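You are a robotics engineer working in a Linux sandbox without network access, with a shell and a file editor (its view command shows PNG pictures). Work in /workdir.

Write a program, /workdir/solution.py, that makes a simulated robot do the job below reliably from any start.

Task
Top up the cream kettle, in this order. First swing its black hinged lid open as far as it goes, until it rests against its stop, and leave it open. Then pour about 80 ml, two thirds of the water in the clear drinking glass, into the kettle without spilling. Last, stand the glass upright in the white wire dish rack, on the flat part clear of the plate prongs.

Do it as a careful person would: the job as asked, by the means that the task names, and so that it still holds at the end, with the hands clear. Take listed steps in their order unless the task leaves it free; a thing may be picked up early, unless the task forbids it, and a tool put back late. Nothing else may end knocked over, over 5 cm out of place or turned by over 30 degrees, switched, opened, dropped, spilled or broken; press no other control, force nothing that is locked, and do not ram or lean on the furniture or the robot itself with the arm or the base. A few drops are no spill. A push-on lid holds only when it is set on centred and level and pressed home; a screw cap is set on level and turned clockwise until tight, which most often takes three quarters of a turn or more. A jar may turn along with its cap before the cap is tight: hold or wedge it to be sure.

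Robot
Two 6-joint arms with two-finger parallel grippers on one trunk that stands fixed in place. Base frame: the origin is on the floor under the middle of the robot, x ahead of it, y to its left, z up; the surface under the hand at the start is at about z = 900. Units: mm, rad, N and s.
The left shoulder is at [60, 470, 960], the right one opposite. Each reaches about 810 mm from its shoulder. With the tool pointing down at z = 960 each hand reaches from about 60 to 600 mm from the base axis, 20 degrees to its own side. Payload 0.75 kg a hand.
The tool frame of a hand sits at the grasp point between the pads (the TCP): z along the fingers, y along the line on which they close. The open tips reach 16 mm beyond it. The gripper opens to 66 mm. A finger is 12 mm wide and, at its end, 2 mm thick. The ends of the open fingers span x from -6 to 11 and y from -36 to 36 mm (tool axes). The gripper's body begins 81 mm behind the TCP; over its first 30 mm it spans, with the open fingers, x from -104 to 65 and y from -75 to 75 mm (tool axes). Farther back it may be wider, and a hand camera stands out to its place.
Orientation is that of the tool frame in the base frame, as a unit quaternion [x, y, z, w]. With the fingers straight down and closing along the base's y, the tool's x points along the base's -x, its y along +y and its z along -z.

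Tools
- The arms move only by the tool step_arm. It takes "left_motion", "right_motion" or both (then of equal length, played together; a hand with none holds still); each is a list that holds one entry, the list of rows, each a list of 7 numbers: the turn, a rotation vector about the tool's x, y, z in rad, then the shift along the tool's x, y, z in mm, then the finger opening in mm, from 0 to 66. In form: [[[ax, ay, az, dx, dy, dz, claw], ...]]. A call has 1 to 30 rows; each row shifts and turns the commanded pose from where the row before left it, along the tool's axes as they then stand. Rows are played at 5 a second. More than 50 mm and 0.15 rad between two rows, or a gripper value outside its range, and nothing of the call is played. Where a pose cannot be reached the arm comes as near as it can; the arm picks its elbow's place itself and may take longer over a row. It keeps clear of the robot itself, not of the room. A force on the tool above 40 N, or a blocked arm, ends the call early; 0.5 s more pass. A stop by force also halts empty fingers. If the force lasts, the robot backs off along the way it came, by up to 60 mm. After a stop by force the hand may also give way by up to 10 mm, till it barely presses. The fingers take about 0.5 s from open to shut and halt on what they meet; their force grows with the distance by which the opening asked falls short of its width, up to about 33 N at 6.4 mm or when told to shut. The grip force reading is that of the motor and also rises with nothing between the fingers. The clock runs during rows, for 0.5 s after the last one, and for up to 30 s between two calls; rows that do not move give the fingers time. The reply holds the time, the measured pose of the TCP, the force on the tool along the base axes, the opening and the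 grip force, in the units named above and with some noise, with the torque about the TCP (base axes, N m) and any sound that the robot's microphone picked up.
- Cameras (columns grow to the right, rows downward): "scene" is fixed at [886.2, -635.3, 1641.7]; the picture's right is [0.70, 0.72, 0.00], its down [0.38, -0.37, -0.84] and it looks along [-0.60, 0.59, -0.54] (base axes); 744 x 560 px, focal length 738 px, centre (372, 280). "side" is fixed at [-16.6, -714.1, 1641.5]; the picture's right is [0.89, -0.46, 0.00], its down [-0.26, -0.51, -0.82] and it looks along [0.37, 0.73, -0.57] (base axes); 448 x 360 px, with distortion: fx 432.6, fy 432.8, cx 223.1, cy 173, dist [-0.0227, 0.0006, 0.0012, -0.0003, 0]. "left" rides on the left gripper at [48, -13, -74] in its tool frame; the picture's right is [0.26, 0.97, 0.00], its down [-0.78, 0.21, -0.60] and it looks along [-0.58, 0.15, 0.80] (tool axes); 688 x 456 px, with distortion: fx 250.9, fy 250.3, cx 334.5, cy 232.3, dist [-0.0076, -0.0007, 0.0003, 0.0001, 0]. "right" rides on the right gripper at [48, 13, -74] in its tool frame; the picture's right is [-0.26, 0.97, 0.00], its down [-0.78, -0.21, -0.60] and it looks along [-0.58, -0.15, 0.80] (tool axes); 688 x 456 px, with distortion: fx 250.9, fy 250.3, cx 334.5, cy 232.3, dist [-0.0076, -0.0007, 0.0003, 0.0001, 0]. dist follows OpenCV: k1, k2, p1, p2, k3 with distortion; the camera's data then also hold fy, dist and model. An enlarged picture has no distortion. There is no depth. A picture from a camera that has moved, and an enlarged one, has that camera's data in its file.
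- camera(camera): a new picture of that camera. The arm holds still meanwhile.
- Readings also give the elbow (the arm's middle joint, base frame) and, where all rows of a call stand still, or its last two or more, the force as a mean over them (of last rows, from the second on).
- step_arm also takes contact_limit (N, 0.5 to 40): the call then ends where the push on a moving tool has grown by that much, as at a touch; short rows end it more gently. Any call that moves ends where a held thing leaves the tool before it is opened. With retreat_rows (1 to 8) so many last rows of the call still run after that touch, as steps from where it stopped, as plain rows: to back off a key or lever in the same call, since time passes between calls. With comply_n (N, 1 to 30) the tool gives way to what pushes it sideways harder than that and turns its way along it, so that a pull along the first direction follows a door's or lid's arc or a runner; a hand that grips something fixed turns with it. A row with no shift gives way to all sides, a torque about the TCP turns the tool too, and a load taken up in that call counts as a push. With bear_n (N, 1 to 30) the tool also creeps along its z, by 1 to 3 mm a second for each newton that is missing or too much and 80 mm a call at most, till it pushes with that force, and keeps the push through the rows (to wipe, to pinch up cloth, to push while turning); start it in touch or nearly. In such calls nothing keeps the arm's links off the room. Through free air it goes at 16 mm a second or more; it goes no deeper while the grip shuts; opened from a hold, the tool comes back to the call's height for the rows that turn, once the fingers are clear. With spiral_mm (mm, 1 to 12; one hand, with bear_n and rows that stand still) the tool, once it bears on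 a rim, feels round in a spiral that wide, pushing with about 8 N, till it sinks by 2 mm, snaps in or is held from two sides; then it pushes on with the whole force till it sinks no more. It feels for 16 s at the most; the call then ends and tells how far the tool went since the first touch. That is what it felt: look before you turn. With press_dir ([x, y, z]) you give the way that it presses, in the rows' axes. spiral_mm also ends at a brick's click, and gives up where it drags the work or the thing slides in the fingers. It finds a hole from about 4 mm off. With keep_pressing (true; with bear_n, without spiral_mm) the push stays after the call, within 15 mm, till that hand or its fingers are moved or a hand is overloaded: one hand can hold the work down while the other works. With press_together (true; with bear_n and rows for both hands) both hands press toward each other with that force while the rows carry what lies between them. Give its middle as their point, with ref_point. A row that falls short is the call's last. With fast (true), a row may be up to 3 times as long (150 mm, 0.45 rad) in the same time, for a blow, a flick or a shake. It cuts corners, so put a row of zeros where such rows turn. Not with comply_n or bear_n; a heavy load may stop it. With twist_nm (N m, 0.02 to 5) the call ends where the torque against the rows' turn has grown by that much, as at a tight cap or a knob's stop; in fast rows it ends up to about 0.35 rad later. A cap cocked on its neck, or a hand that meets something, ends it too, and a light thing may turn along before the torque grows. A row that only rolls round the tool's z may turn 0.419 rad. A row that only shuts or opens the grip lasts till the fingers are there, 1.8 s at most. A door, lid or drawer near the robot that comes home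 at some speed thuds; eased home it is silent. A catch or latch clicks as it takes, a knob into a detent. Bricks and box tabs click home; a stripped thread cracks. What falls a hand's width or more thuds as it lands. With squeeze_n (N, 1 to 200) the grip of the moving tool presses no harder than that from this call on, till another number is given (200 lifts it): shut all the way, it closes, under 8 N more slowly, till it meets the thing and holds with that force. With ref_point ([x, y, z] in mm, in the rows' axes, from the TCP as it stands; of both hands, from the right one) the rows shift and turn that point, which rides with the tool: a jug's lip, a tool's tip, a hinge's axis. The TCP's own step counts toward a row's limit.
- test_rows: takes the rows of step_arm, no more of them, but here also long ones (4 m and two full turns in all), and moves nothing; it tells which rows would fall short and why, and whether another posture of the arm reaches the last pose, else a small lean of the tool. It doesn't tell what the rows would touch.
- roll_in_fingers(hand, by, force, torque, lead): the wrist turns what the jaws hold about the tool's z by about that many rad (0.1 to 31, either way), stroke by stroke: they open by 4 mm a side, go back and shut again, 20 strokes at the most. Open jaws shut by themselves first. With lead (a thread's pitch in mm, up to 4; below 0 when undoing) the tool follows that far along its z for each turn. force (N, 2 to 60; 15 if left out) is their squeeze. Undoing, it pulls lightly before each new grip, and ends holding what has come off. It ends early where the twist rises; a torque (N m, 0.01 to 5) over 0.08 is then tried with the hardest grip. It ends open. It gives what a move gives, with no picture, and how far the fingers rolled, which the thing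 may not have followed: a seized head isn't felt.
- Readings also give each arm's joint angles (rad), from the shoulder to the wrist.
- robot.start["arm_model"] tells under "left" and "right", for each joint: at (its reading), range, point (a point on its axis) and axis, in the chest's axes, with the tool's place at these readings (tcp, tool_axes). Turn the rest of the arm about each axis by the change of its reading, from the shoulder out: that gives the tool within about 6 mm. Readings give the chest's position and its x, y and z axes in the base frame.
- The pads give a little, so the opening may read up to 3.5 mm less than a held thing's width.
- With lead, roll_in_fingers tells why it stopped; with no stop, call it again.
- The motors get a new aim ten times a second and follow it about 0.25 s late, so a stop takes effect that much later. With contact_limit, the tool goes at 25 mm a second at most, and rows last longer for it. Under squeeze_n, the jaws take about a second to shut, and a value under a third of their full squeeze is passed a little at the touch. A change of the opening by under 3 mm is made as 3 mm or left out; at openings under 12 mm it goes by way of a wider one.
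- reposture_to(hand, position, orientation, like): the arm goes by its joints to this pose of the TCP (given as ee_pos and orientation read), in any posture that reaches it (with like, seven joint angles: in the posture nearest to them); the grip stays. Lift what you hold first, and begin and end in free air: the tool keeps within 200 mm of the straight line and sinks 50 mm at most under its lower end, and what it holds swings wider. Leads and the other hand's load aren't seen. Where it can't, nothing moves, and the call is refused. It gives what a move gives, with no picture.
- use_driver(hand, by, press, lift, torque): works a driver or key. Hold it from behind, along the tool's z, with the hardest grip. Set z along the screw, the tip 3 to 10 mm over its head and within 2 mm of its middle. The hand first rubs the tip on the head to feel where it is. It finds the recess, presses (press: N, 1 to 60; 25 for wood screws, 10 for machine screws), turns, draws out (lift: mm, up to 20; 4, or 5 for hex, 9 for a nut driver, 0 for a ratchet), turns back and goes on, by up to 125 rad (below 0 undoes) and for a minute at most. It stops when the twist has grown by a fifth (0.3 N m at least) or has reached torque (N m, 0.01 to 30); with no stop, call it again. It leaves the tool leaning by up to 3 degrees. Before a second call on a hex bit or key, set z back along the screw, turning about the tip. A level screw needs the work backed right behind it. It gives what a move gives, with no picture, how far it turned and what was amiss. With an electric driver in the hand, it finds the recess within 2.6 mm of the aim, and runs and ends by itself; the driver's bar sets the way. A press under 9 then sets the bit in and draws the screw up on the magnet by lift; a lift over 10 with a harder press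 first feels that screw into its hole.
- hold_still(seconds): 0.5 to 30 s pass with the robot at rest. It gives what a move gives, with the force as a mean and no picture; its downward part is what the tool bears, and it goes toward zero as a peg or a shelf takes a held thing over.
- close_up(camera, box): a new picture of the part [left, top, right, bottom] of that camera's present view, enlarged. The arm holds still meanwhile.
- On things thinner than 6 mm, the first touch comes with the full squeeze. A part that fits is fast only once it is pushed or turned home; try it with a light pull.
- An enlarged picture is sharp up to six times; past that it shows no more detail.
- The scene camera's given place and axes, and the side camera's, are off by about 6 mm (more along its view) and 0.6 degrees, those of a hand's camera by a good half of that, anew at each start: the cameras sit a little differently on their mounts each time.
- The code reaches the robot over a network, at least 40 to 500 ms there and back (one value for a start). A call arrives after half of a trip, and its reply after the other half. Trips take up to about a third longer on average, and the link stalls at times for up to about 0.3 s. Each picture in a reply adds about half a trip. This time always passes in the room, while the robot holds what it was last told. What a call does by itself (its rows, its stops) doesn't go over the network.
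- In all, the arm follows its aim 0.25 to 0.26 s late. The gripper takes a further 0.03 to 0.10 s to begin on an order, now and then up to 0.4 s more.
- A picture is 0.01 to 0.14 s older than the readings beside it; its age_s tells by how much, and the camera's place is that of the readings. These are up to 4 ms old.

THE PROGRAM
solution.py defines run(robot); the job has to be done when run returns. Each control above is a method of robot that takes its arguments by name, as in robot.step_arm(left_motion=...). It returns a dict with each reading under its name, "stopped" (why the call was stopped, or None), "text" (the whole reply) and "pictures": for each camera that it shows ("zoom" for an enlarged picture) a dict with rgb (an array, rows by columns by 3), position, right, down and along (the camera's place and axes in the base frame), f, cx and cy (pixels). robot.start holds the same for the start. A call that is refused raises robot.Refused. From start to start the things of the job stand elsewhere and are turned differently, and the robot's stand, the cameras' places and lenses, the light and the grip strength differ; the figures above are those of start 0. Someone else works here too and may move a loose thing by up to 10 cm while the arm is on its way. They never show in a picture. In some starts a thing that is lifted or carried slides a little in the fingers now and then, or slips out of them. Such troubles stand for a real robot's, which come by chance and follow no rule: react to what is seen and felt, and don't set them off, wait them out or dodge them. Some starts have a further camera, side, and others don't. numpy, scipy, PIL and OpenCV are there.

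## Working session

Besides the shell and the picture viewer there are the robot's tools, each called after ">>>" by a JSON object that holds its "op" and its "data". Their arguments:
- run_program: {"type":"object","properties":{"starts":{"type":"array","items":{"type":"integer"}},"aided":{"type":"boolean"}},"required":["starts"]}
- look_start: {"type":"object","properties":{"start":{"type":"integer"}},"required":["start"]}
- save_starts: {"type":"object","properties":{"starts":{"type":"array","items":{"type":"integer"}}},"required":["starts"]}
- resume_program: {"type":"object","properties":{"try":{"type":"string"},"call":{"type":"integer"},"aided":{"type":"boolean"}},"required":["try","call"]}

Start 0 reads:
time_s: 0.0
left_ee_pos: [300.1, 469.5, 1157.9]
left_orientation: [-0.001, 1.0, 0.0, -0.004]
left_wrist_force: [0.2, 1.2, 0.6]
left_moment: [0.01, 0.08, -0.02]
left_gripper_width: 65.9
left_finger_force: 0.1
left_joint angles: [0.002, -0.335, 0.0, 1.585, 0.0, 1.901, 0.002]
left_elbow: [17.0, 470.1, 1263.0]
right_ee_pos: [300.5, -470.2, 1158.1]
right_orientation: [0.002, 1.0, -0.001, -0.003]
right_wrist_force: [0.9, -0.7, 0.8]
right_moment: [-0.04, -0.02, 0.02]
right_gripper_width: 65.9
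right_finger_force: 0.0
right_joint angles: [0.0, -0.335, 0.0, 1.585, -0.002, 1.901, 0.002]
right_elbow: [16.9, -470.0, 1263.2]
chest position: [-0.1, 0.1, 960.0]
chest axes: [[1.0, 0.0, 0.0], [0.0, 1.0, 0.0], [0.0, 0.0, 1.0]]
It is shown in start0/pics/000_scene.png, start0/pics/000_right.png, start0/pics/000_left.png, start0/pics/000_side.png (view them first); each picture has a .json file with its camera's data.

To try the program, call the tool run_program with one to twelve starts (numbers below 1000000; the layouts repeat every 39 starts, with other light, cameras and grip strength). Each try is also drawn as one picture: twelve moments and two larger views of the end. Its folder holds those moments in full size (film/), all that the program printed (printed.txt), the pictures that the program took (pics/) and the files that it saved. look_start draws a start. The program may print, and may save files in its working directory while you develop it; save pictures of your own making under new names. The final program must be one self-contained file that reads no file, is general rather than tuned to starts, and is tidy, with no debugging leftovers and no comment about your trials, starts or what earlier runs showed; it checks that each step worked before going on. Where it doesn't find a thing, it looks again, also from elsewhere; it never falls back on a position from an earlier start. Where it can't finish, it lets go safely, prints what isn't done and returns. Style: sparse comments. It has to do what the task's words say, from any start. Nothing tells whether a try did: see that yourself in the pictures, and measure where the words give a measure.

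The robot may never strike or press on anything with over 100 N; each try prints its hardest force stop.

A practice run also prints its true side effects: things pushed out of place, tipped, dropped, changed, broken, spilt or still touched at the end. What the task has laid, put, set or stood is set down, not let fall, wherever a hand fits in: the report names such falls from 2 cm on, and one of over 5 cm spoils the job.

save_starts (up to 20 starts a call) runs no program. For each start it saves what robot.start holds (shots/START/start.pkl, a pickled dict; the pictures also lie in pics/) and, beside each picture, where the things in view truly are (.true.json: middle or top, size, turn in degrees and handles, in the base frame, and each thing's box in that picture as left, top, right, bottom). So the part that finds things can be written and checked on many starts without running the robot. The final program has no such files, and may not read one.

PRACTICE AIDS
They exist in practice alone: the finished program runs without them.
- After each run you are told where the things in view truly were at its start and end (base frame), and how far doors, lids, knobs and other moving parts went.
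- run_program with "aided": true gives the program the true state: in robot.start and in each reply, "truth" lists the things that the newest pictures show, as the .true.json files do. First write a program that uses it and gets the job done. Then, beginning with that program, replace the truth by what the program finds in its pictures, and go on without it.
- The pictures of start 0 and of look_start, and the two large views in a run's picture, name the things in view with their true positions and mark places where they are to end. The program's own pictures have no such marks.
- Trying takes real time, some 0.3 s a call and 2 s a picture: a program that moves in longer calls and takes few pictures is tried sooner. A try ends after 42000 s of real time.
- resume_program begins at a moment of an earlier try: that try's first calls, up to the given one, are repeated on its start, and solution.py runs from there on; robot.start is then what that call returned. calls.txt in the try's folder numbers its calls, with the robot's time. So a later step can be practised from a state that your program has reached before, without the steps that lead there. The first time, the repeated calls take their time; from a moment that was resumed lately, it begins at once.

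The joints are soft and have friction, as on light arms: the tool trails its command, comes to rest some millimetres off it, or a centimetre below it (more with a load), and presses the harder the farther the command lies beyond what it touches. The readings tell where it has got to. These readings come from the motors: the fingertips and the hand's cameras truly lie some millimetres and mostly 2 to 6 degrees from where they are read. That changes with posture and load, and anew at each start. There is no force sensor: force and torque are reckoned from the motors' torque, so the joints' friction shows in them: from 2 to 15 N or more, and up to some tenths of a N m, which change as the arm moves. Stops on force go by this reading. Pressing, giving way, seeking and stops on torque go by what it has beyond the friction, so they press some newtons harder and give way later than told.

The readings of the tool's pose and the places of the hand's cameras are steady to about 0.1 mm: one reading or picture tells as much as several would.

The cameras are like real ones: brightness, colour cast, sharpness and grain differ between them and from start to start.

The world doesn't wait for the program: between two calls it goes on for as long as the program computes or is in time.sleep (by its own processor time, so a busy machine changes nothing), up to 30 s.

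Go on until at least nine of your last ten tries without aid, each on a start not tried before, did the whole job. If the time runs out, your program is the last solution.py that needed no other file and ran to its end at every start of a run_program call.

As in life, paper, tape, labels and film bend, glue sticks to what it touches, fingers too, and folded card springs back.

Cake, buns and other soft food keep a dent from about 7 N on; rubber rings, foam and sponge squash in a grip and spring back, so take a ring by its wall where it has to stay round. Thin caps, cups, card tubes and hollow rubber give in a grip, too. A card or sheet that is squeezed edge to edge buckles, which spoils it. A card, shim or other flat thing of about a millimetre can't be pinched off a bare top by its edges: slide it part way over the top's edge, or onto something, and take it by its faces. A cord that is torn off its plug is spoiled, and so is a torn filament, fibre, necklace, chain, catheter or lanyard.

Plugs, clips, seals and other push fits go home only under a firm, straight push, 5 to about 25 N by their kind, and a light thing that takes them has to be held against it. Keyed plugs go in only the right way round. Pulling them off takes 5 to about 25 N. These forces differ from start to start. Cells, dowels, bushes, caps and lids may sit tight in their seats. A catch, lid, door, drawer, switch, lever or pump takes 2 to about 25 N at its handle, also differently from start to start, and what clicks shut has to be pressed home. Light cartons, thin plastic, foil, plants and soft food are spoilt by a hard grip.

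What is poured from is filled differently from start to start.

```bash
cd /workdir; ls -laR . | head -50; nproc; free -g; python3 -c "import numpy, scipy, cv2, PIL; print(numpy.__version__, scipy.__version__, cv2.__version__, PIL.__version__)"; python3 --version; pip list 2>/dev/null
```

```text
.:
total 16
drwxr-xr-x  4 agent agent 4096 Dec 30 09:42 .
drwxr-xr-x 22 root  root  4096 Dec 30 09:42 ..
drwxr-xr-x  2 agent agent 4096 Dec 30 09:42 pics
drwxr-xr-x  3 agent agent 4096 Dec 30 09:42 start0

./pics:
total 8
drwxr-xr-x 2 agent agent 4096 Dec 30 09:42 .
drwxr-xr-x 4 agent agent 4096 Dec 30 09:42 ..

./start0:
total 12
drwxr-xr-x 3 agent agent 4096 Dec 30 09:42 .
drwxr-xr-x 4 agent agent 4096 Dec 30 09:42 ..
drwxr-xr-x 2 agent agent 4096 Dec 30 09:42 pics

./start0/pics:
total 1724
drwxr-xr-x 2 agent agent   4096 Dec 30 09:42 .
drwxr-xr-x 3 agent agent   4096 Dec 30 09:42 ..
-rw-r--r-- 1 agent agent    274 Jan  1  1970 000_left.json
-rw-r--r-- 1 agent agent 388014 Jan  1  1970 000_left.png
-rw-r--r-- 1 agent agent    277 Jan  1  1970 000_right.json
-rw-r--r-- 1 agent agent 413586 Jan  1  1970 000_right.png
-rw-r--r-- 1 agent agent    196 Jan  1  1970 000_scene.json
-rw-r--r-- 1 agent agent 676761 Jan  1  1970 000_scene.png
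-rw-r--r-- 1 agent agent    276 Jan  1  1970 000_side.json
-rw-r--r-- 1 agent agent 257225 Jan  1  1970 000_side.png
2
               total        used        free      shared  buff/cache   available
Mem:               3           0           3           0           0           3
Swap:              0           0           0
2.3.5 1.16.1 4.12.0 12.3.0
Python 3.13.15
```

View /workdir/start0/pics/000_scene.png

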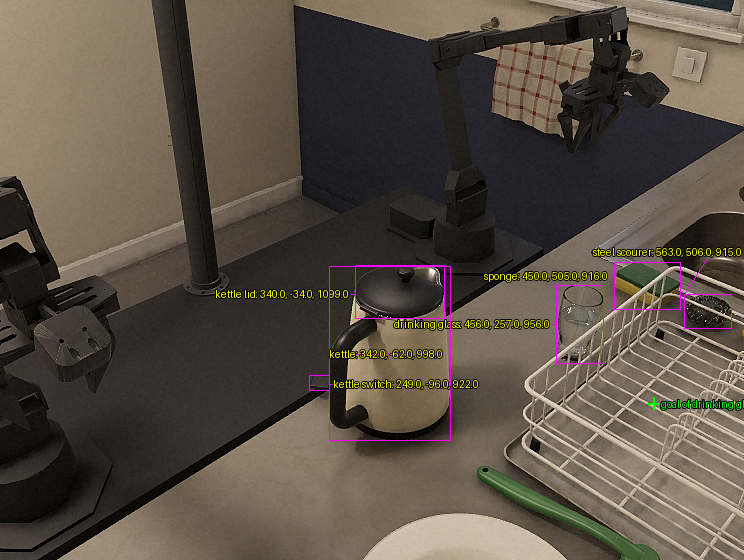

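View /workdir/start0/pics/000_right.png

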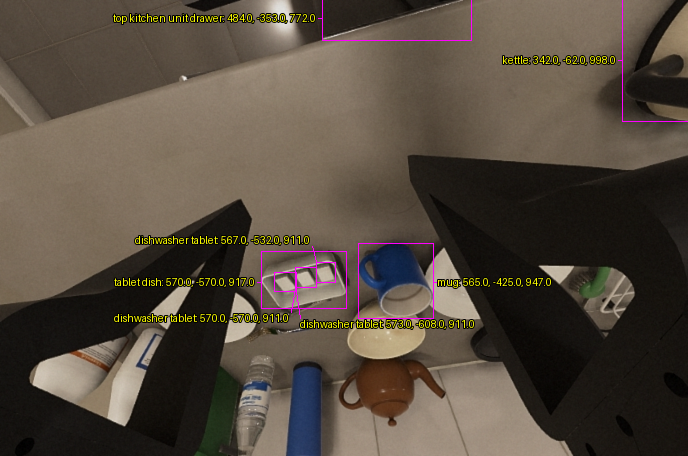

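View /workdir/start0/pics/000_left.png

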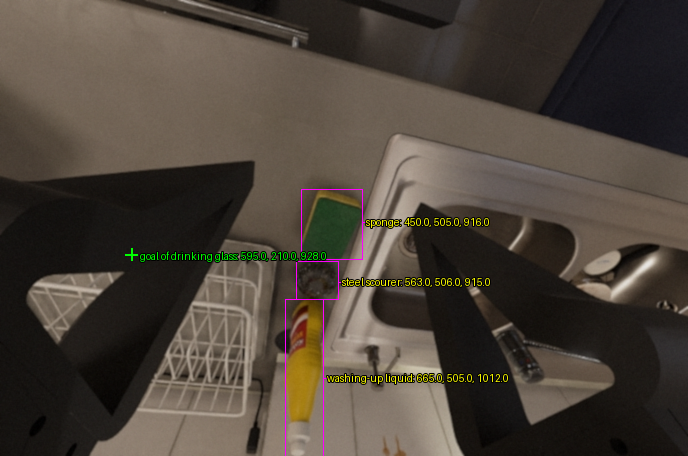

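View /workdir/start0/pics/000_side.png

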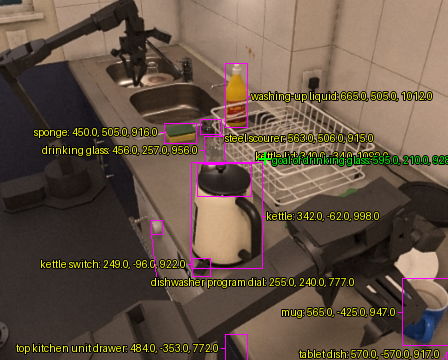

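>>> {"op": "save_starts", "data": {"starts": [0,1,2,3,4,5,6,7,8,9,10,11,12,13,14,15,16,17,18,19]}}

```text
shots/0: start.pkl, pics/000_scene.true.json, pics/000_right.true.json, pics/000_left.true.json, pics/000_side.true.json
shots/1: start.pkl, pics/000_scene.true.json, pics/000_right.true.json, pics/000_left.true.json, pics/000_side.true.json
shots/2: start.pkl, pics/000_scene.true.json, pics/000_right.true.json, pics/000_left.true.json, pics/000_side.true.json
shots/3: start.pkl, pics/000_scene.true.json, pics/000_right.true.json, pics/000_left.true.json, pics/000_side.true.json
shots/4: start.pkl, pics/000_scene.true.json, pics/000_right.true.json, pics/000_left.true.json, pics/000_side.true.json
shots/5: start.pkl, pics/000_scene.true.json, pics/000_right.true.json, pics/000_left.true.json, pics/000_side.true.json
shots/6: start.pkl, pics/000_scene.true.json, pics/000_right.true.json, pics/000_left.true.json, pics/000_side.true.json
shots/7: start.pkl, pics/000_scene.true.json, pics/000_right.true.json, pics/000_left.true.json, pics/000_side.true.json
shots/8: start.pkl, pics/000_scene.true.json, pics/000_right.true.json, pics/000_left.true.json, pics/000_side.true.json
shots/9: start.pkl, pics/000_scene.true.json, pics/000_right.true.json, pics/000_left.true.json, pics/000_side.true.json
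shots/10: start.pkl, pics/000_scene.true.json, pics/000_right.true.json, pics/000_left.true.json, pics/000_side.true.json
shots/11: start.pkl, pics/000_scene.true.json, pics/000_right.true.json, pics/000_left.true.json, pics/000_side.true.json
shots/12: start.pkl, pics/000_scene.true.json, pics/000_right.true.json, pics/000_left.true.json, pics/000_side.true.json
shots/13: start.pkl, pics/000_scene.true.json, pics/000_right.true.json, pics/000_left.true.json, pics/000_side.true.json
shots/14: start.pkl, pics/000_scene.true.json, pics/000_right.true.json, pics/000_left.true.json, pics/000_side.true.json
shots/15: start.pkl, pics/000_scene.true.json, pics/000_right.true.json, pics/000_left.true.json, pics/000_side.true.json
shots/16: start.pkl, pics/000_scene.true.json, pics/000_right.true.json, pics/000_left.true.json, pics/000_side.true.json
shots/17: start.pkl, pics/000_scene.true.json, pics/000_right.true.json, pics/000_left.true.json, pics/000_side.true.json
shots/18: start.pkl, pics/000_scene.true.json, pics/000_right.true.json, pics/000_left.true.json, pics/000_side.true.json
shots/19: start.pkl, pics/000_scene.true.json, pics/000_right.true.json, pics/000_left.true.json, pics/000_side.true.json
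```

```bash
cd /workdir; cat start0/pics/*.json; ls -R shots | head -40
```

```text
{"position": [253.0, 456.7, 1234.6], "right": [-0.2578, 0.9662, 0.0026], "down": [0.7805, 0.2066, 0.5899], "along": [0.5695, 0.1541, -0.8074], "f": 250.9, "cx": 334.5, "cy": 232.3, "fy": 250.3, "dist": [-0.0076, -0.0007, 0.0003, 0.0001, 0], "model": "radial", "age_s": 0.02}{"position": [251.7, -456.4, 1230.7], "right": [0.2588, 0.9659, -0.0034], "down": [0.7805, -0.207, 0.5899], "along": [0.5691, -0.1553, -0.8074], "f": 250.9, "cx": 334.5, "cy": 232.3, "fy": 250.3, "dist": [-0.0076, -0.0007, 0.0003, 0.0001, 0], "model": "radial", "age_s": 0.038}{"position": [886.2, -635.3, 1641.7], "right": [0.6986, 0.7155, 0.0], "down": [0.3829, -0.3739, -0.8447], "along": [-0.6045, 0.5901, -0.5352], "f": 737.8, "cx": 372.0, "cy": 280.0, "age_s": 0.023}{"position": [-16.6, -714.1, 1641.5], "right": [0.8898, -0.4564, 0.0], "down": [-0.2605, -0.5079, -0.8211], "along": [0.3747, 0.7306, -0.5708], "f": 432.6, "cx": 223.1, "cy": 173.0, "fy": 432.8, "dist": [-0.0227, 0.0006, 0.0012, -0.0003, 0], "model": "radial", "age_s": 0.046}shots:
0
1
10
11
12
13
14
15
16
17
18
19
2
3
4
5
6
7
8
9

shots/0:
pics
start.pkl

shots/0/pics:
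000_left.json
000_left.png
000_left.true.json
000_right.json
000_right.png
000_right.true.json
000_scene.json
000_scene.png
000_scene.true.json
000_side.json
000_side.png
000_side.true.json
```

>>> {"op": "save_starts", "data": {"starts": [20,21,22,23,24,25,26,27,28,29,30,31,32,33,34,35,36,37,38]}}

```text
shots/20: start.pkl, pics/000_scene.true.json, pics/000_right.true.json, pics/000_left.true.json, pics/000_side.true.json
shots/21: start.pkl, pics/000_scene.true.json, pics/000_right.true.json, pics/000_left.true.json, pics/000_side.true.json
shots/22: start.pkl, pics/000_scene.true.json, pics/000_right.true.json, pics/000_left.true.json, pics/000_side.true.json
shots/23: start.pkl, pics/000_scene.true.json, pics/000_right.true.json, pics/000_left.true.json, pics/000_side.true.json
shots/24: start.pkl, pics/000_scene.true.json, pics/000_right.true.json, pics/000_left.true.json, pics/000_side.true.json
shots/25: start.pkl, pics/000_scene.true.json, pics/000_right.true.json, pics/000_left.true.json, pics/000_side.true.json
shots/26: start.pkl, pics/000_scene.true.json, pics/000_right.true.json, pics/000_left.true.json, pics/000_side.true.json
shots/27: start.pkl, pics/000_scene.true.json, pics/000_right.true.json, pics/000_left.true.json, pics/000_side.true.json
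shots/28: start.pkl, pics/000_scene.true.json, pics/000_right.true.json, pics/000_left.true.json, pics/000_side.true.json
shots/29: start.pkl, pics/000_scene.true.json, pics/000_right.true.json, pics/000_left.true.json, pics/000_side.true.json
shots/30: start.pkl, pics/000_scene.true.json, pics/000_right.true.json, pics/000_left.true.json, pics/000_side.true.json
shots/31: start.pkl, pics/000_scene.true.json, pics/000_right.true.json, pics/000_left.true.json, pics/000_side.true.json
shots/32: start.pkl, pics/000_scene.true.json, pics/000_right.true.json, pics/000_left.true.json, pics/000_side.true.json
shots/33: start.pkl, pics/000_scene.true.json, pics/000_right.true.json, pics/000_left.true.json, pics/000_side.true.json
shots/34: start.pkl, pics/000_scene.true.json, pics/000_right.true.json, pics/000_left.true.json, pics/000_side.true.json
shots/35: start.pkl, pics/000_scene.true.json, pics/000_right.true.json, pics/000_left.true.json, pics/000_side.true.json
shots/36: start.pkl, pics/000_scene.true.json, pics/000_right.true.json, pics/000_left.true.json, pics/000_side.true.json
shots/37: start.pkl, pics/000_scene.true.json, pics/000_right.true.json, pics/000_left.true.json, pics/000_side.true.json
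shots/38: start.pkl, pics/000_scene.true.json, pics/000_right.true.json, pics/000_left.true.json, pics/000_side.true.json
```

```bash
cd /workdir; cat shots/0/pics/000_scene.true.json; echo; python3 -c "
import pickle
s=pickle.load(open('shots/0/start.pkl','rb'))
for k,v in s.items():
    if k=='pictures':
        for c,p in v.items(): print(c,{a:(b if a!='rgb' else b.shape) for a,b in p.items()})
    else: print(k,':',v)
"
```

```text
{"time_s": 0.0, "things": [{"name": "kettle lid", "centre": [340.0, -34.0, 1099.0], "handles": [[338.0, -18.0, 1122.0]], "moves": "turns", "axis": [0.99, 0.1, 0.0], "pivot": [345.0, -92.0, 1099.0], "now": -0.0, "shut_open": [0.0, 82.0], "box": [355, 265, 444, 318]}, {"name": "drinking glass", "centre": [456.0, 257.0, 956.0], "size": [59.0, 58.0, 112.0], "yaw": 162.0, "tilt": 0, "foot_top_z": [900.0, 1012.0], "box": [556, 285, 603, 363]}, {"name": "kettle", "centre": [342.0, -62.0, 998.0], "size": [219.0, 156.0, 196.0], "yaw": -84.0, "tilt": 0, "foot_top_z": [900.0, 1096.0], "handles": [[352.0, -155.0, 1013.0]], "box": [329, 266, 450, 440]}, {"name": "rack", "top": [595.0, 210.0, 928.0], "size": [380.0, 134.0], "yaw": -90.0}, {"name": "sponge", "centre": [450.0, 505.0, 916.0], "corners": [[498.0, 530.0, 903.0], [409.0, 539.0, 903.0], [402.0, 480.0, 903.0], [491.0, 471.0, 929.0]], "top_z": 932.0, "box": [614, 262, 680, 309]}, {"name": "mug", "centre": [565.0, -425.0, 947.0], "size": [116.0, 78.0, 95.0], "yaw": -130.0, "tilt": 0, "foot_top_z": [900.0, 995.0], "handles": [[531.0, -466.0, 955.0]]}, {"name": "steel scourer", "centre": [563.0, 506.0, 915.0], "corners": [[593.0, 502.0, 914.0], [571.0, 534.0, 914.0], [535.0, 510.0, 917.0], [559.0, 476.0, 919.0]], "top_z": 931.0, "box": [684, 294, 731, 328]}, {"name": "dishwasher tablet", "centre":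 [567.0, -532.0, 911.0], "size": [26.0, 36.0, 15.0], "yaw": -86.0, "tilt": 0, "foot_top_z": [904.0, 919.0]}, {"name": "dishwasher tablet", "centre": [570.0, -570.0, 911.0], "size": [26.0, 36.0, 15.0], "yaw": -83.0, "tilt": 0, "foot_top_z": [904.0, 919.0]}, {"name": "tablet dish", "centre": [570.0, -570.0, 917.0], "size": [130.0, 90.0, 35.0], "yaw": -86.0, "tilt": 0, "foot_top_z": [900.0, 935.0]}, {"name": "dishwasher tablet", "centre": [573.0, -608.0, 911.0], "size": [26.0, 36.0, 15.0], "yaw": -80.0, "tilt": 0, "foot_top_z": [904.0, 919.0]}, {"name": "washing-up liquid", "centre": [665.0, 505.0, 1012.0], "size": [78.0, 50.0, 225.0], "yaw": -15.0, "tilt": 0, "foot_top_z": [900.0, 1125.0]}, {"name": "top kitchen unit drawer", "centre": [484.0, -353.0, 772.0], "handles": [[245.0, -353.0, 789.0]], "moves": "slides", "axis": [-1.0, 0.0, 0.0], "now": 0.0, "shut_open": [0.0, 460.0]}, {"name": "kettle switch", "centre": [249.0, -96.0, 922.0], "handles": [[245.0, -99.0, 926.0]], "moves": "turns", "axis": [0.58, -0.81, 0.0], "pivot": [280.0, -73.0, 922.0], "now": -0.0, "shut_open": [0.0, 14.0], "box": [309, 375, 329, 390]}, {"name": "dishwasher program dial", "centre": [255.0, 240.0, 777.0], "handles": [[252.0, 240.0, 777.0]], "moves": "turns", "axis": [1.0, 0.0, 0.0], "pivot": [266.0, 240.0, 777.0], "now": 0.0, "shut_open": [0.0, 240.0]}]}
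stopped : None
text : time_s: 0.0
left_ee_pos: [300.1, 469.5, 1157.9]
left_orientation: [-0.001, 1.0, 0.0, -0.004]
left_wrist_force: [0.2, 1.2, 0.6]
left_moment: [0.01, 0.08, -0.02]
left_gripper_width: 65.9
left_finger_force: 0.1
left_joint angles: [0.002, -0.335, 0.0, 1.585, 0.0, 1.901, 0.002]
left_elbow: [17.0, 470.1, 1263.0]
right_ee_pos: [300.5, -470.2, 1158.1]
right_orientation: [0.002, 1.0, -0.001, -0.003]
right_wrist_force: [0.9, -0.7, 0.8]
right_moment: [-0.04, -0.02, 0.02]
right_gripper_width: 65.9
right_finger_force: 0.0
right_joint angles: [0.0, -0.335, 0.0, 1.585, -0.002, 1.901, 0.002]
right_elbow: [16.9, -470.0, 1263.2]
chest position: [-0.1, 0.1, 960.0]
chest axes: [[1.0, 0.0, 0.0], [0.0, 1.0, 0.0], [0.0, 0.0, 1.0]]
time_s : 0.0
left_ee_pos : [300.1, 469.5, 1157.9]
left_orientation : [-0.001, 1.0, 0.0, -0.004]
left_wrist_force : [0.2, 1.2, 0.6]
left_moment : [0.01, 0.08, -0.02]
left_gripper_width : 65.9
left_finger_force : 0.1
left_joint angles : [0.002, -0.335, 0.0, 1.585, 0.0, 1.901, 0.002]
left_elbow : [17.0, 470.1, 1263.0]
right_ee_pos : [300.5, -470.2, 1158.1]
right_orientation : [0.002, 1.0, -0.001, -0.003]
right_wrist_force : [0.9, -0.7, 0.8]
right_moment : [-0.04, -0.02, 0.02]
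right_gripper_width : 65.9
right_finger_force : 0.0
right_joint angles : [0.0, -0.335, 0.0, 1.585, -0.002, 1.901, 0.002]
right_elbow : [16.9, -470.0, 1263.2]
chest position : [-0.1, 0.1, 960.0]
chest axes : [[1.0, 0.0, 0.0], [0.0, 1.0, 0.0], [0.0, 0.0, 1.0]]
scene {'position': array([ 886.2, -635.3, 1641.7]), 'right': array([0.6986, 0.7155, 0.    ]), 'down': array([ 0.3829, -0.3739, -0.8447]), 'along': array([-0.6045,  0.5901, -0.5352]), 'f': 737.8, 'cx': 372.0, 'cy': 280.0, 'age_s': 0.023, 'rgb': (560, 744, 3)}
right {'position': array([ 251.7, -456.4, 1230.7]), 'right': array([ 0.2588,  0.9659, -0.0034]), 'down': array([ 0.7805, -0.207 ,  0.5899]), 'along': array([ 0.5691, -0.1553, -0.8074]), 'f': 250.9, 'cx': 334.5, 'cy': 232.3, 'fy': 250.3, 'dist': array([-0.0076, -0.0007,  0.0003,  0.0001,  0.    ]), 'model': 'radial', 'age_s': 0.038, 'rgb': (456, 688, 3)}
left {'position': array([ 253. ,  456.7, 1234.6]), 'right': array([-0.2578,  0.9662,  0.0026]), 'down': array([0.7805, 0.2066, 0.5899]), 'along': array([ 0.5695,  0.1541, -0.8074]), 'f': 250.9, 'cx': 334.5, 'cy': 232.3, 'fy': 250.3, 'dist': array([-0.0076, -0.0007,  0.0003,  0.0001,  0.    ]), 'model': 'radial', 'age_s': 0.02, 'rgb': (456, 688, 3)}
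side {'position': array([ -16.6, -714.1, 1641.5]), 'right': array([ 0.8898, -0.4564,  0.    ]), 'down': array([-0.2605, -0.5079, -0.8211]), 'along': array([ 0.3747,  0.7306, -0.5708]), 'f': 432.6, 'cx': 223.1, 'cy': 173.0, 'fy': 432.8, 'dist': array([-0.0227,  0.0006,  0.0012, -0.0003,  0.    ]), 'model': 'radial', 'age_s': 0.046, 'rgb': (360, 448, 3)}
arm_model : {'left': {'at': [0.0014, -0.33598, 0.0, 1.58476, -0.00017, 1.90101, 0.00209], 'range': [[-3.05433, 3.05433], [-1.81514, 1.22173], [0.0, 0.0], [0.03491, 3.10669], [-3.05433, 3.05433], [-1.8326, 2.19911], [-3.05433, 3.05433]], 'point': [[60.0, 470.0, -48.1], [60.0, 470.0, 0.0], [60.0, 470.0, 0.0], [17.3, 470.1, 302.9], [207.1, 469.8, 366.1], [301.9, 469.7, 397.8], [301.1, 469.7, 293.0]], 'axis': [[0.0, 0.0, -1.0], [0.0013, 1.0, 0.0], [0.0, 0.0, 0.0], [0.0013, 1.0, 0.0], [-0.9486, 0.0013, -0.3164], [0.0012, 1.0, 0.0002], [0.0083, -0.0002, 1.0]], 'slides': [False, False, False, False, False, False, False], 'tcp': [300.3, 469.7, 198.0], 'tool_axes': [[-1.0, -0.0017, 0.0075], [-0.0017, 1.0, 0.0003], [-0.0075, 0.0002, -1.0]]}, 'right': {'at': [0.0, -0.33545, 0.0, 1.58441, -0.00087, 1.90101, 0.00227], 'range': [[-3.05433, 3.05433], [-1.81514, 1.22173], [0.0, 0.0], [0.03491, 3.10669], [-3.05433, 3.05433], [-1.8326, 2.19911], [-3.05433, 3.05433]], 'point': [[60.0, -470.0, -48.0], [60.0, -470.0, 0.0], [60.0, -470.0, 0.0], [17.5, -470.0, 302.9], [207.2, -470.0, 366.1], [302.1, -470.0, 397.8], [301.2, -470.1, 293.0]], 'axis': [[0.0, 0.0, 1.0], [0.0, 1.0, 0.0], [0.0, 0.0, 0.0], [0.0, 1.0, 0.0], [0.9487, 0.0, 0.3163], [0.0003, 1.0, -0.0009], [-0.0085, -0.0009, -1.0]], 'slides': [False, False, False, False, False, False, False], 'tcp': [300.4, -470.2, 198.0], 'tool_axes': [[-1.0, 0.0034, 0.0077], [0.0034, 1.0, -0.0009], [-0.0077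, -0.0009, -1.0]]}}
```

```bash
cd /workdir; python3 -c "
import json,pickle
for s in range(39):
    t=json.load(open(f'shots/{s}/pics/000_scene.true.json'))['things']
    d={x['name']:x for x in t}
    st=pickle.load(open(f'shots/{s}/start.pkl','rb'))
    k=d.get('kettle');l=d.get('kettle lid');g=d.get('drinking glass');r=d.get('rack')
    print(s,'K',k['centre'],k['size'],k['yaw'],'L',l['centre'],l['handles'],l['pivot'],l['shut_open'],'G',g['centre'],g['size'],'R',r['top'],r['size'],r['yaw'],list(st['pictures']))
"
```

```text
0 K [342.0, -62.0, 998.0] [219.0, 156.0, 196.0] -84.0 L [340.0, -34.0, 1099.0] [[338.0, -18.0, 1122.0]] [345.0, -92.0, 1099.0] [0.0, 82.0] G [456.0, 257.0, 956.0] [59.0, 58.0, 112.0] R [595.0, 210.0, 928.0] [380.0, 134.0] -90.0 ['scene', 'right', 'left', 'side']Traceback (most recent call last):
  File "<string>", line 8, in <module>
    print(s,'K',k['centre'],k['size'],k['yaw'],'L',l['centre'],l['handles'],l['pivot'],l['shut_open'],'G',g['centre'],g['size'],'R',r['top'],r['size'],r['yaw'],list(st['pictures']))
                                                                                                                                    ~^^^^^^^
TypeError: 'NoneType' object is not subscriptable
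```

```bash
cd /workdir; python3 -c "
import json,pickle
for s in range(39):
    st=pickle.load(open(f'shots/{s}/start.pkl','rb'))
    p=st['pictures']['scene']
    print(s,st['left_ee_pos'],st['right_ee_pos'],st['chest position'],p['position'],p['along'],p['f'],p['rgb'].shape, st['pictures']['left']['f'], st['pictures']['side']['position'] if 'side' in st['pictures'] else None)
"
```

```text
0 [300.1, 469.5, 1157.9] [300.5, -470.2, 1158.1] [-0.1, 0.1, 960.0] [ 886.2 -635.3 1641.7] [-0.6045  0.5901 -0.5352] 737.8 (560, 744, 3) 250.9 [ -16.6 -714.1 1641.5]
1 [300.4, 470.4, 1158.3] [300.7, -470.0, 1158.4] [-0.1, 0.0, 960.1] [-142.7  376.8 1929.2] [ 0.5234 -0.4069 -0.7487] 769.3 (560, 744, 3) 250.9 [-376.5 1170.5 2231.6]
2 [300.4, 469.7, 1157.8] [300.5, -470.3, 1158.5] [0.0, 0.1, 960.1] [  89.5 -633.6 1868.6] [ 0.1866  0.5796 -0.7933] 612.4 (560, 744, 3) 250.9 [ 745.5 -966.5 2009.2]
3 [300.5, 470.2, 1158.0] [300.6, -470.4, 1158.3] [-0.1, 0.1, 960.0] [ 332.3  761.5 1865.9] [ 0.0053 -0.6323 -0.7747] 514.2 (560, 744, 3) 250.9 [ 665.9 -661.7 1866. ]
4 [300.2, 469.7, 1158.1] [300.5, -470.7, 1158.1] [0.1, -0.0, 960.0] [  22.   571.4 1842.6] [ 0.2856 -0.5611 -0.7769] 570.3 (560, 744, 3) 250.9 [ -27.6 -534.4 1842.9]
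5 [300.6, 470.5, 1157.9] [300.5, -470.0, 1158.9] [-0.2, -0.2, 960.0] [ 675.7 -781.9 1725.1] [-0.324   0.7399 -0.5896] 769.3 (560, 744, 3) 250.9 [  40.6 -680.3 1837.9]
6 [300.4, 470.0, 1158.0] [300.5, -470.5, 1158.8] [-0.0, 0.0, 960.0] [ 867.1 -685.3 1707.9] [-0.5555  0.6404 -0.5303] 769.3 (560, 744, 3) 250.9 [ -93.4 -721.8 1707.7]
7 [300.0, 469.8, 1158.6] [300.7, -469.9, 1158.3] [0.0, 0.2, 960.0] [ 488.6 -791.6 1781. ] [-0.1564  0.7201 -0.676 ] 695.8 (560, 744, 3) 250.9 [-285.6  498.5 1781.3]
8 [300.2, 470.0, 1157.8] [300.5, -470.0, 1158.3] [-0.0, 0.0, 960.0] [ 212.8 -585.4 1983.7] [ 0.1309  0.6416 -0.7558] 769.3 (560, 744, 3) 250.9 [ 789.1 -682.3 1814.7]
9 [300.1, 469.7, 1157.8] [300.3, -470.0, 1158.4] [-0.2, 0.1, 960.0] [ 183.7  684.1 1850.4] [ 0.1494 -0.6092 -0.7788] 604.5 (560, 744, 3) 250.9 [ -19.8 -723.5 1699.6]
10 [300.5, 469.8, 1158.0] [300.3, -470.1, 1158.0] [0.1, 0.2, 960.0] [ 129.4  610.5 1948.8] [ 0.2095 -0.513  -0.8324] 623.9 (560, 744, 3) 250.9 [ 851.6 -435.2 1949.2]
11 [299.9, 469.9, 1158.2] [300.6, -470.2, 1158.2] [0.0, -0.0, 960.1] [  38.  -721.  1778.8] [ 0.2551  0.6869 -0.6805] 642.5 (560, 744, 3) 250.9 [ 719.4 -912.3 2112.1]
12 [300.2, 470.3, 1157.9] [300.3, -470.5, 1158.2] [0.1, -0.1, 960.0] [ 887.2 -345.6 1976.7] [-0.4763  0.3931 -0.7865] 769.3 (560, 744, 3) 250.9 [ -55.  -598.  1835.1]
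13 [300.0, 470.4, 1158.1] [300.9, -470.0, 1158.5] [-0.0, -0.0, 960.1] [ 872.3 -571.8 1691.6] [-0.6009  0.503  -0.6212] 633.3 (560, 744, 3) 250.9 [  41.4 -669.9 1719.3]
14 [300.6, 470.3, 1157.9] [300.6, -470.3, 1158.4] [0.1, 0.0, 960.1] [ 130.6 -543.6 2001.1] [ 0.1518  0.619  -0.7706] 769.3 (560, 744, 3) 250.9 [ 896.7  257.6 2000.8]
15 [300.5, 470.4, 1157.9] [300.8, -469.5, 1158.5] [0.1, -0.1, 960.1] [ 722.4 -879.8 2144.7] [-0.2518  0.6088 -0.7523] 769.3 (560, 744, 3) 250.9 [ 127.4 -546.6 1983.6]
16 [300.6, 470.2, 1157.7] [300.8, -469.8, 1158.3] [0.1, -0.1, 960.1] [ 867.8 -420.9 1926.7] [-0.4728  0.4163 -0.7766] 769.3 (560, 744, 3) 250.9 [ -12.2 -462.2 1926.7]
17 [300.3, 469.8, 1158.0] [300.9, -469.9, 1158.3] [-0.0, -0.0, 960.0] [-158.9 -967.6 1885.4] [ 0.3847  0.7159 -0.5827] 769.3 (560, 744, 3) 250.9 [ 962.8 -693.3 1703.9]
18 [300.3, 470.4, 1158.3] [300.6, -470.2, 1158.5] [0.2, -0.1, 960.0] [  15.7 -709.5 1781.1] [ 0.2735  0.6833 -0.677 ] 658.6 (560, 744, 3) 250.9 [ 901.9 -239.5 1994.6]
19 [300.2, 470.3, 1158.0] [300.9, -470.2, 1158.2] [0.2, -0.0, 960.2] [-120.6 -628.1 1688.2] [ 0.5048  0.6201 -0.6005] 745.3 (560, 744, 3) 250.9 [ 886.4 -913.8 1931.6]
20 [300.6, 469.8, 1157.8] [300.3, -470.0, 1158.6] [-0.0, -0.1, 959.9] [ 438.3 -574.1 1966.3] [-0.0613  0.6123 -0.7882] 769.3 (560, 744, 3) 250.9 [  859.8 -1024.1  1907.4]
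21 [300.6, 470.6, 1158.0] [300.2, -469.6, 1158.7] [0.1, -0.1, 960.0] [-191.2  649.4 1732.6] [ 0.5841 -0.5638 -0.5839] 742.3 (560, 744, 3) 250.9 [ 645.1 -787.2 1732.5]
22 [300.0, 469.7, 1157.9] [300.5, -469.9, 1158.1] [-0.0, -0.1, 960.0] [ 261.8 -776.1 1799. ] [ 0.0541  0.7746 -0.6302] 769.3 (560, 744, 3) 250.9 [ 906.4 -695.3 2211.7]
23 [300.4, 470.3, 1158.4] [300.5, -469.8, 1158.4] [0.0, 0.2, 959.9] [ 866.1 -294.2 1975.9] [-0.5074  0.3451 -0.7896] 769.3 (560, 744, 3) 250.9 [  24.  -588.2 1891.3]
24 [300.5, 470.4, 1157.7] [300.6, -470.5, 1158.0] [0.2, -0.1, 960.1] [ 257.4  811.9 1789.2] [ 0.0868 -0.6991 -0.7097] 526.5 (560, 744, 3) 250.9 [ 785.5 -676.2 1789.6]
25 [300.4, 470.3, 1157.6] [300.2, -470.0, 1158.2] [0.1, 0.1, 960.0] [ 634.2 -716.7 1850.1] [-0.2357  0.6617 -0.7118] 686.2 (560, 744, 3) 250.9 [ 224.9  641.  2003.9]
26 [300.2, 469.9, 1157.9] [300.6, -469.9, 1158.3] [0.3, -0.0, 960.1] [ 857.  -392.3 1980.4] [-0.461   0.4351 -0.7734] 769.3 (560, 744, 3) 250.9 [ 128.1 -657.3 1899. ]
27 [300.7, 469.6, 1157.7] [300.5, -470.4, 1158.2] [0.2, 0.0, 960.0] [ 826.  -619.3 1821.1] [-0.4454  0.6417 -0.6243] 769.3 (560, 744, 3) 250.9 [-295.8  426.  1821. ]
28 [300.2, 469.5, 1158.4] [300.4, -469.6, 1158.5] [-0.0, 0.1, 960.0] [  95.4  631.8 1772.9] [ 0.3345 -0.5889 -0.7357] 579.9 (560, 744, 3) 250.9 [ 835.5 -636.7 1768.6]
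29 [300.2, 469.6, 1158.2] [300.5, -469.4, 1158.6] [0.1, 0.2, 959.9] [ 908.6  139.9 1934.3] [-0.5768 -0.1088 -0.8096] 580.6 (560, 744, 3) 250.9 [ 699.3 -451.9 1934.3]
30 [300.4, 469.9, 1158.4] [300.3, -470.2, 1158.4] [0.0, -0.0, 960.0] [ 680.2 -674.3 1854.8] [-0.3093  0.6158 -0.7247] 753.6 (560, 744, 3) 250.9 [-188.8  583.5 1855.1]
31 [300.4, 470.3, 1158.4] [300.6, -469.7, 1158.4] [0.0, -0.0, 959.8] [  26.7 -726.8 1712.9] [ 0.307   0.7099 -0.6339] 659.2 (560, 744, 3) 250.9 [  -4.1  517.6 1899. ]
32 [300.1, 469.7, 1158.1] [300.4, -469.8, 1158.5] [-0.0, 0.1, 960.1] [-196.6  543.9 1777.2] [ 0.5889 -0.5248 -0.6147] 724.9 (560, 744, 3) 250.9 [ 375.2 -778.9 1777.1]
33 [300.8, 469.7, 1158.3] [300.5, -470.2, 1158.5] [-0.2, 0.1, 960.1] [ 169.5 -766.8 1805.3] [ 0.1265  0.788  -0.6025] 769.3 (560, 744, 3) 250.9 [ 793.4 -657.5 1805.1]
34 [300.5, 470.5, 1157.5] [300.4, -470.7, 1158.7] [-0.2, -0.1, 960.0] [  51.  -999.5 2006.5] [ 0.1847  0.7174 -0.6718] 769.3 (560, 744, 3) 250.9 [-440.4  670.  2006.6]
35 [300.4, 469.8, 1158.0] [300.6, -469.8, 1158.5] [-0.1, 0.0, 960.1] [-178.1  663.6 1730.7] [ 0.55   -0.5849 -0.5962] 714.2 (560, 744, 3) 250.9 [ -157.  -1000.3  1921.8]
36 [300.5, 470.2, 1158.0] [300.4, -469.8, 1158.6] [0.1, 0.2, 960.0] [  751.7 -1057.7  1927. ] [-0.2913  0.7452 -0.5999] 769.3 (560, 744, 3) 250.9 [   5.6 -751.3 1734.4]
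37 [299.9, 470.0, 1157.9] [300.9, -470.5, 1158.1] [-0.1, 0.0, 960.0] [ -15.9 -673.6 1796. ] [ 0.3068  0.634  -0.7099] 692.2 (560, 744, 3) 250.9 [ 605.2 -818.7 1700.2]
38 [300.5, 469.9, 1158.4] [300.6, -470.3, 1158.3] [0.1, -0.1, 960.0] [ 672.7 -751.7 1756.2] [-0.2915  0.694  -0.6583] 769.3 (560, 744, 3) 250.9 [  68.2 -706.7 1755.9]
```

```bash
cd /workdir; mkdir -p dev; cat > dev/truth.py <<'E'
import json,glob
def truth(s):
    d={}
    for f in sorted(glob.glob(f'/workdir/shots/{s}/pics/*.true.json')):
        for x in json.load(open(f))['things']:
            d.setdefault(x['name'],x)
    return d
E
python3 -c "
import sys; sys.path.insert(0,'dev')
from truth import *
import pickle
for s in range(39):
    d=truth(s)
    k=d.get('kettle');l=d.get('kettle lid');g=d.get('drinking glass');r=d.get('rack')
    print(s,'K',k['centre'],k['size'],k['yaw'],'L',l['centre'],l['handles'],l['pivot'],l['shut_open'][1],'G',g['centre'],g['size'],'R',r and (r['top'],r['size'],r['yaw']))
print(sorted(set(n for s in range(39) for n in truth(s))))
"
```

```text
0 K [342.0, -62.0, 998.0] [219.0, 156.0, 196.0] -84.0 L [340.0, -34.0, 1099.0] [[338.0, -18.0, 1122.0]] [345.0, -92.0, 1099.0] 82.0 G [456.0, 257.0, 956.0] [59.0, 58.0, 112.0] R ([595.0, 210.0, 928.0], [380.0, 134.0], -90.0)
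1 K [410.0, -11.0, 998.0] [219.0, 156.0, 196.0] -90.0 L [411.0, 17.0, 1099.0] [[410.0, 33.0, 1122.0]] [410.0, -42.0, 1099.0] 82.0 G [415.0, 157.0, 956.0] [59.0, 58.0, 112.0] R None
2 K [357.0, -45.0, 998.0] [219.0, 156.0, 196.0] -72.0 L [349.0, -18.0, 1099.0] [[343.0, -3.0, 1122.0]] [366.0, -74.0, 1099.0] 82.0 G [327.0, 255.0, 956.0] [59.0, 58.0, 112.0] R ([595.0, 260.0, 928.0], [380.0, 134.0], -90.0)
3 K [334.0, -101.0, 998.0] [219.0, 156.0, 196.0] 169.0 L [362.0, -107.0, 1099.0] [[378.0, -109.0, 1122.0]] [305.0, -95.0, 1099.0] 82.0 G [410.0, 198.0, 956.0] [59.0, 58.0, 112.0] R ([595.0, 310.0, 928.0], [380.0, 134.0], -90.0)
4 K [349.0, -101.0, 998.0] [219.0, 156.0, 196.0] 129.0 L [366.0, -123.0, 1099.0] [[377.0, -135.0, 1122.0]] [330.0, -77.0, 1099.0] 82.0 G [322.0, 139.0, 956.0] [59.0, 58.0, 112.0] R ([595.0, 210.0, 928.0], [380.0, 134.0], -90.0)
5 K [350.0, -11.0, 998.0] [219.0, 156.0, 196.0] -132.0 L [369.0, 9.0, 1099.0] [[380.0, 22.0, 1122.0]] [330.0, -34.0, 1099.0] 82.0 G [369.0, 242.0, 956.0] [59.0, 58.0, 112.0] R ([595.0, 360.0, 928.0], [380.0, 134.0], -90.0)
6 K [357.0, 1.0, 998.0] [219.0, 156.0, 196.0] 98.0 L [360.0, -27.0, 1099.0] [[363.0, -43.0, 1122.0]] [352.0, 31.0, 1099.0] 82.0 G [299.0, 315.0, 956.0] [59.0, 58.0, 112.0] R ([595.0, 310.0, 928.0], [380.0, 134.0], -90.0)
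7 K [351.0, -46.0, 998.0] [219.0, 156.0, 196.0] 164.0 L [378.0, -55.0, 1099.0] [[393.0, -59.0, 1122.0]] [322.0, -38.0, 1099.0] 82.0 G [367.0, 320.0, 956.0] [59.0, 58.0, 112.0] R ([595.0, 310.0, 928.0], [380.0, 134.0], -90.0)
8 K [403.0, 30.0, 998.0] [219.0, 156.0, 196.0] 162.0 L [430.0, 21.0, 1099.0] [[445.0, 16.0, 1122.0]] [375.0, 39.0, 1099.0] 82.0 G [334.0, 263.0, 956.0] [59.0, 58.0, 112.0] R ([645.0, 360.0, 928.0], [380.0, 134.0], -90.0)
9 K [362.0, 15.0, 998.0] [219.0, 156.0, 196.0] -127.0 L [379.0, 37.0, 1099.0] [[389.0, 50.0, 1122.0]] [344.0, -9.0, 1099.0] 82.0 G [350.0, 217.0, 956.0] [59.0, 58.0, 112.0] R ([595.0, 260.0, 928.0], [380.0, 134.0], -90.0)
10 K [366.0, -61.0, 998.0] [219.0, 156.0, 196.0] 82.0 L [362.0, -89.0, 1099.0] [[360.0, -105.0, 1122.0]] [371.0, -31.0, 1099.0] 82.0 G [467.0, 189.0, 956.0] [59.0, 58.0, 112.0] R ([595.0, 310.0, 928.0], [380.0, 134.0], -90.0)
11 K [354.0, 43.0, 998.0] [219.0, 156.0, 196.0] -59.0 L [340.0, 67.0, 1099.0] [[331.0, 81.0, 1122.0]] [369.0, 17.0, 1099.0] 82.0 G [351.0, 310.0, 956.0] [59.0, 58.0, 112.0] R ([595.0, 310.0, 928.0], [380.0, 134.0], -90.0)
12 K [387.0, -52.0, 998.0] [219.0, 156.0, 196.0] -76.0 L [380.0, -24.0, 1099.0] [[376.0, -9.0, 1122.0]] [394.0, -81.0, 1099.0] 82.0 G [438.0, 134.0, 956.0] [59.0, 58.0, 112.0] R ([595.0, 310.0, 928.0], [380.0, 134.0], -90.0)
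13 K [352.0, -115.0, 998.0] [219.0, 156.0, 196.0] 176.0 L [380.0, -117.0, 1099.0] [[396.0, -118.0, 1122.0]] [322.0, -112.0, 1099.0] 82.0 G [413.0, 177.0, 956.0] [59.0, 58.0, 112.0] R ([595.0, 110.0, 928.0], [380.0, 134.0], -90.0)
14 K [369.0, 37.0, 998.0] [219.0, 156.0, 196.0] 108.0 L [377.0, 10.0, 1099.0] [[383.0, -5.0, 1122.0]] [360.0, 65.0, 1099.0] 82.0 G [274.0, 250.0, 956.0] [59.0, 58.0, 112.0] R ([595.0, 310.0, 928.0], [380.0, 134.0], -90.0)
15 K [355.0, 37.0, 998.0] [219.0, 156.0, 196.0] -41.0 L [334.0, 56.0, 1099.0] [[321.0, 67.0, 1122.0]] [377.0, 17.0, 1099.0] 82.0 G [416.0, 328.0, 956.0] [59.0, 58.0, 112.0] R ([595.0, 310.0, 928.0], [380.0, 134.0], -90.0)
16 K [403.0, -150.0, 998.0] [219.0, 156.0, 196.0] -92.0 L [404.0, -122.0, 1099.0] [[404.0, -106.0, 1122.0]] [402.0, -180.0, 1099.0] 82.0 G [454.0, 125.0, 956.0] [59.0, 58.0, 112.0] R ([595.0, 260.0, 928.0], [380.0, 134.0], -90.0)
17 K [428.0, -55.0, 998.0] [219.0, 156.0, 196.0] -83.0 L [425.0, -27.0, 1099.0] [[422.0, -11.0, 1122.0]] [432.0, -85.0, 1099.0] 82.0 G [418.0, 168.0, 956.0] [59.0, 58.0, 112.0] R ([695.0, 310.0, 928.0], [380.0, 134.0], -90.0)
18 K [318.0, 6.0, 998.0] [219.0, 156.0, 196.0] 97.0 L [321.0, -22.0, 1099.0] [[324.0, -38.0, 1122.0]] [315.0, 36.0, 1099.0] 82.0 G [429.0, 360.0, 956.0] [59.0, 58.0, 112.0] R ([595.0, 310.0, 928.0], [380.0, 134.0], -90.0)
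19 K [331.0, -114.0, 998.0] [219.0, 156.0, 196.0] 73.0 L [323.0, -141.0, 1099.0] [[318.0, -156.0, 1122.0]] [340.0, -85.0, 1099.0] 82.0 G [329.0, 87.0, 956.0] [59.0, 58.0, 112.0] R ([595.0, 210.0, 928.0], [380.0, 134.0], -90.0)
20 K [425.0, -70.0, 998.0] [219.0, 156.0, 196.0] -83.0 L [422.0, -42.0, 1099.0] [[420.0, -26.0, 1122.0]] [428.0, -100.0, 1099.0] 82.0 G [430.0, 232.0, 956.0] [59.0, 58.0, 112.0] R ([645.0, 260.0, 928.0], [380.0, 134.0], -90.0)
21 K [367.0, -11.0, 998.0] [219.0, 156.0, 196.0] -2.0 L [339.0, -10.0, 1099.0] [[323.0, -10.0, 1122.0]] [397.0, -12.0, 1099.0] 82.0 G [375.0, 158.0, 956.0] [59.0, 58.0, 112.0] R ([595.0, 310.0, 928.0], [380.0, 134.0], -90.0)
22 K [362.0, -87.0, 998.0] [219.0, 156.0, 196.0] -55.0 L [346.0, -64.0, 1099.0] [[337.0, -50.0, 1122.0]] [379.0, -112.0, 1099.0] 82.0 G [446.0, 281.0, 956.0] [59.0, 58.0, 112.0] R ([595.0, 310.0, 928.0], [380.0, 134.0], -90.0)
23 K [334.0, -96.0, 998.0] [219.0, 156.0, 196.0] 112.0 L [344.0, -122.0, 1099.0] [[351.0, -137.0, 1122.0]] [323.0, -68.0, 1099.0] 82.0 G [442.0, 344.0, 956.0] [59.0, 58.0, 112.0] R ([595.0, 260.0, 928.0], [380.0, 134.0], -90.0)
24 K [351.0, -53.0, 998.0] [219.0, 156.0, 196.0] -127.0 L [368.0, -31.0, 1099.0] [[378.0, -18.0, 1122.0]] [333.0, -77.0, 1099.0] 82.0 G [443.0, 227.0, 956.0] [59.0, 58.0, 112.0] R ([595.0, 310.0, 928.0], [380.0, 134.0], -90.0)
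25 K [408.0, 53.0, 998.0] [219.0, 156.0, 196.0] 61.0 L [394.0, 29.0, 1099.0] [[387.0, 15.0, 1122.0]] [423.0, 80.0, 1099.0] 82.0 G [339.0, 262.0, 956.0] [59.0, 58.0, 112.0] R ([645.0, 360.0, 928.0], [380.0, 134.0], -90.0)
26 K [340.0, -12.0, 998.0] [219.0, 156.0, 196.0] -62.0 L [327.0, 13.0, 1099.0] [[319.0, 27.0, 1122.0]] [354.0, -38.0, 1099.0] 82.0 G [410.0, 380.0, 956.0] [59.0, 58.0, 112.0] R ([595.0, 360.0, 928.0], [380.0, 134.0], -90.0)
27 K [350.0, 41.0, 998.0] [219.0, 156.0, 196.0] -176.0 L [378.0, 42.0, 1099.0] [[394.0, 44.0, 1122.0]] [320.0, 38.0, 1099.0] 82.0 G [433.0, 194.0, 956.0] [59.0, 58.0, 112.0] R ([595.0, 310.0, 928.0], [380.0, 134.0], -90.0)
28 K [423.0, -13.0, 998.0] [219.0, 156.0, 196.0] 82.0 L [418.0, -41.0, 1099.0] [[416.0, -57.0, 1122.0]] [427.0, 17.0, 1099.0] 82.0 G [456.0, 206.0, 956.0] [59.0, 58.0, 112.0] R ([695.0, 210.0, 928.0], [380.0, 134.0], -90.0)
29 K [323.0, -73.0, 998.0] [219.0, 156.0, 196.0] -73.0 L [315.0, -46.0, 1099.0] [[310.0, -31.0, 1122.0]] [331.0, -102.0, 1099.0] 82.0 G [312.0, 133.0, 956.0] [59.0, 58.0, 112.0] R ([595.0, 210.0, 928.0], [380.0, 134.0], -90.0)
30 K [363.0, 18.0, 998.0] [219.0, 156.0, 196.0] -16.0 L [336.0, 27.0, 1099.0] [[321.0, 30.0, 1122.0]] [392.0, 10.0, 1099.0] 82.0 G [419.0, 191.0, 956.0] [59.0, 58.0, 112.0] R ([595.0, 360.0, 928.0], [380.0, 134.0], -90.0)
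31 K [384.0, -74.0, 998.0] [219.0, 156.0, 196.0] 108.0 L [392.0, -101.0, 1099.0] [[398.0, -116.0, 1122.0]] [375.0, -45.0, 1099.0] 82.0 G [431.0, 127.0, 956.0] [59.0, 58.0, 112.0] R ([645.0, 260.0, 928.0], [380.0, 134.0], -90.0)
32 K [354.0, -146.0, 998.0] [219.0, 156.0, 196.0] -28.0 L [329.0, -132.0, 1099.0] [[315.0, -125.0, 1122.0]] [380.0, -160.0, 1099.0] 82.0 G [333.0, 198.0, 956.0] [59.0, 58.0, 112.0] R ([595.0, 260.0, 928.0], [380.0, 134.0], -90.0)
33 K [351.0, -4.0, 998.0] [219.0, 156.0, 196.0] 166.0 L [378.0, -12.0, 1099.0] [[393.0, -15.0, 1122.0]] [321.0, 3.0, 1099.0] 82.0 G [277.0, 279.0, 956.0] [59.0, 58.0, 112.0] R ([595.0, 360.0, 928.0], [380.0, 134.0], -90.0)
34 K [361.0, -10.0, 998.0] [219.0, 156.0, 196.0] 99.0 L [365.0, -38.0, 1099.0] [[368.0, -54.0, 1122.0]] [357.0, 20.0, 1099.0] 82.0 G [310.0, 246.0, 956.0] [59.0, 58.0, 112.0] R ([595.0, 260.0, 928.0], [380.0, 134.0], -90.0)
35 K [323.0, -41.0, 998.0] [219.0, 156.0, 196.0] 89.0 L [323.0, -69.0, 1099.0] [[323.0, -85.0, 1122.0]] [324.0, -11.0, 1099.0] 82.0 G [334.0, 198.0, 956.0] [59.0, 58.0, 112.0] R None
36 K [364.0, -111.0, 998.0] [219.0, 156.0, 196.0] -18.0 L [337.0, -102.0, 1099.0] [[322.0, -97.0, 1122.0]] [393.0, -120.0, 1099.0] 82.0 G [407.0, 230.0, 956.0] [59.0, 58.0, 112.0] R ([595.0, 310.0, 928.0], [380.0, 134.0], -90.0)
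37 K [363.0, -103.0, 998.0] [219.0, 156.0, 196.0] -96.0 L [366.0, -75.0, 1099.0] [[367.0, -59.0, 1122.0]] [359.0, -133.0, 1099.0] 82.0 G [354.0, 339.0, 956.0] [59.0, 58.0, 112.0] R ([595.0, 310.0, 928.0], [380.0, 134.0], -90.0)
38 K [461.0, -146.0, 998.0] [219.0, 156.0, 196.0] -90.0 L [462.0, -118.0, 1099.0] [[461.0, -102.0, 1122.0]] [461.0, -177.0, 1099.0] 82.0 G [388.0, 262.0, 956.0] [59.0, 58.0, 112.0] R ([645.0, 260.0, 928.0], [380.0, 134.0], -90.0)
['carrot end', 'dinner plate', 'dishwasher power button', 'dishwasher program dial', 'dishwasher tablet', 'drinking glass', 'kettle', 'kettle lid', 'kettle switch', 'mug', 'rack', 'side plate', 'sponge', 'steel scourer', 'tablet dish', 'teaspoon', 'top kitchen unit drawer', 'washing-up liquid']
```

```bash
cd /workdir; python3 -c "
from PIL import Image
for b in range(0,39,6):
    im=Image.new('RGB',(744*3,560*2))
    for i in range(6):
        s=b+i
        if s>38: break
        im.paste(Image.open(f'shots/{s}/pics/000_scene.png'),((i%3)*744,(i//3)*560))
    im.save(f'dev/m{b}.png')
"
```

```text
(no output)
```

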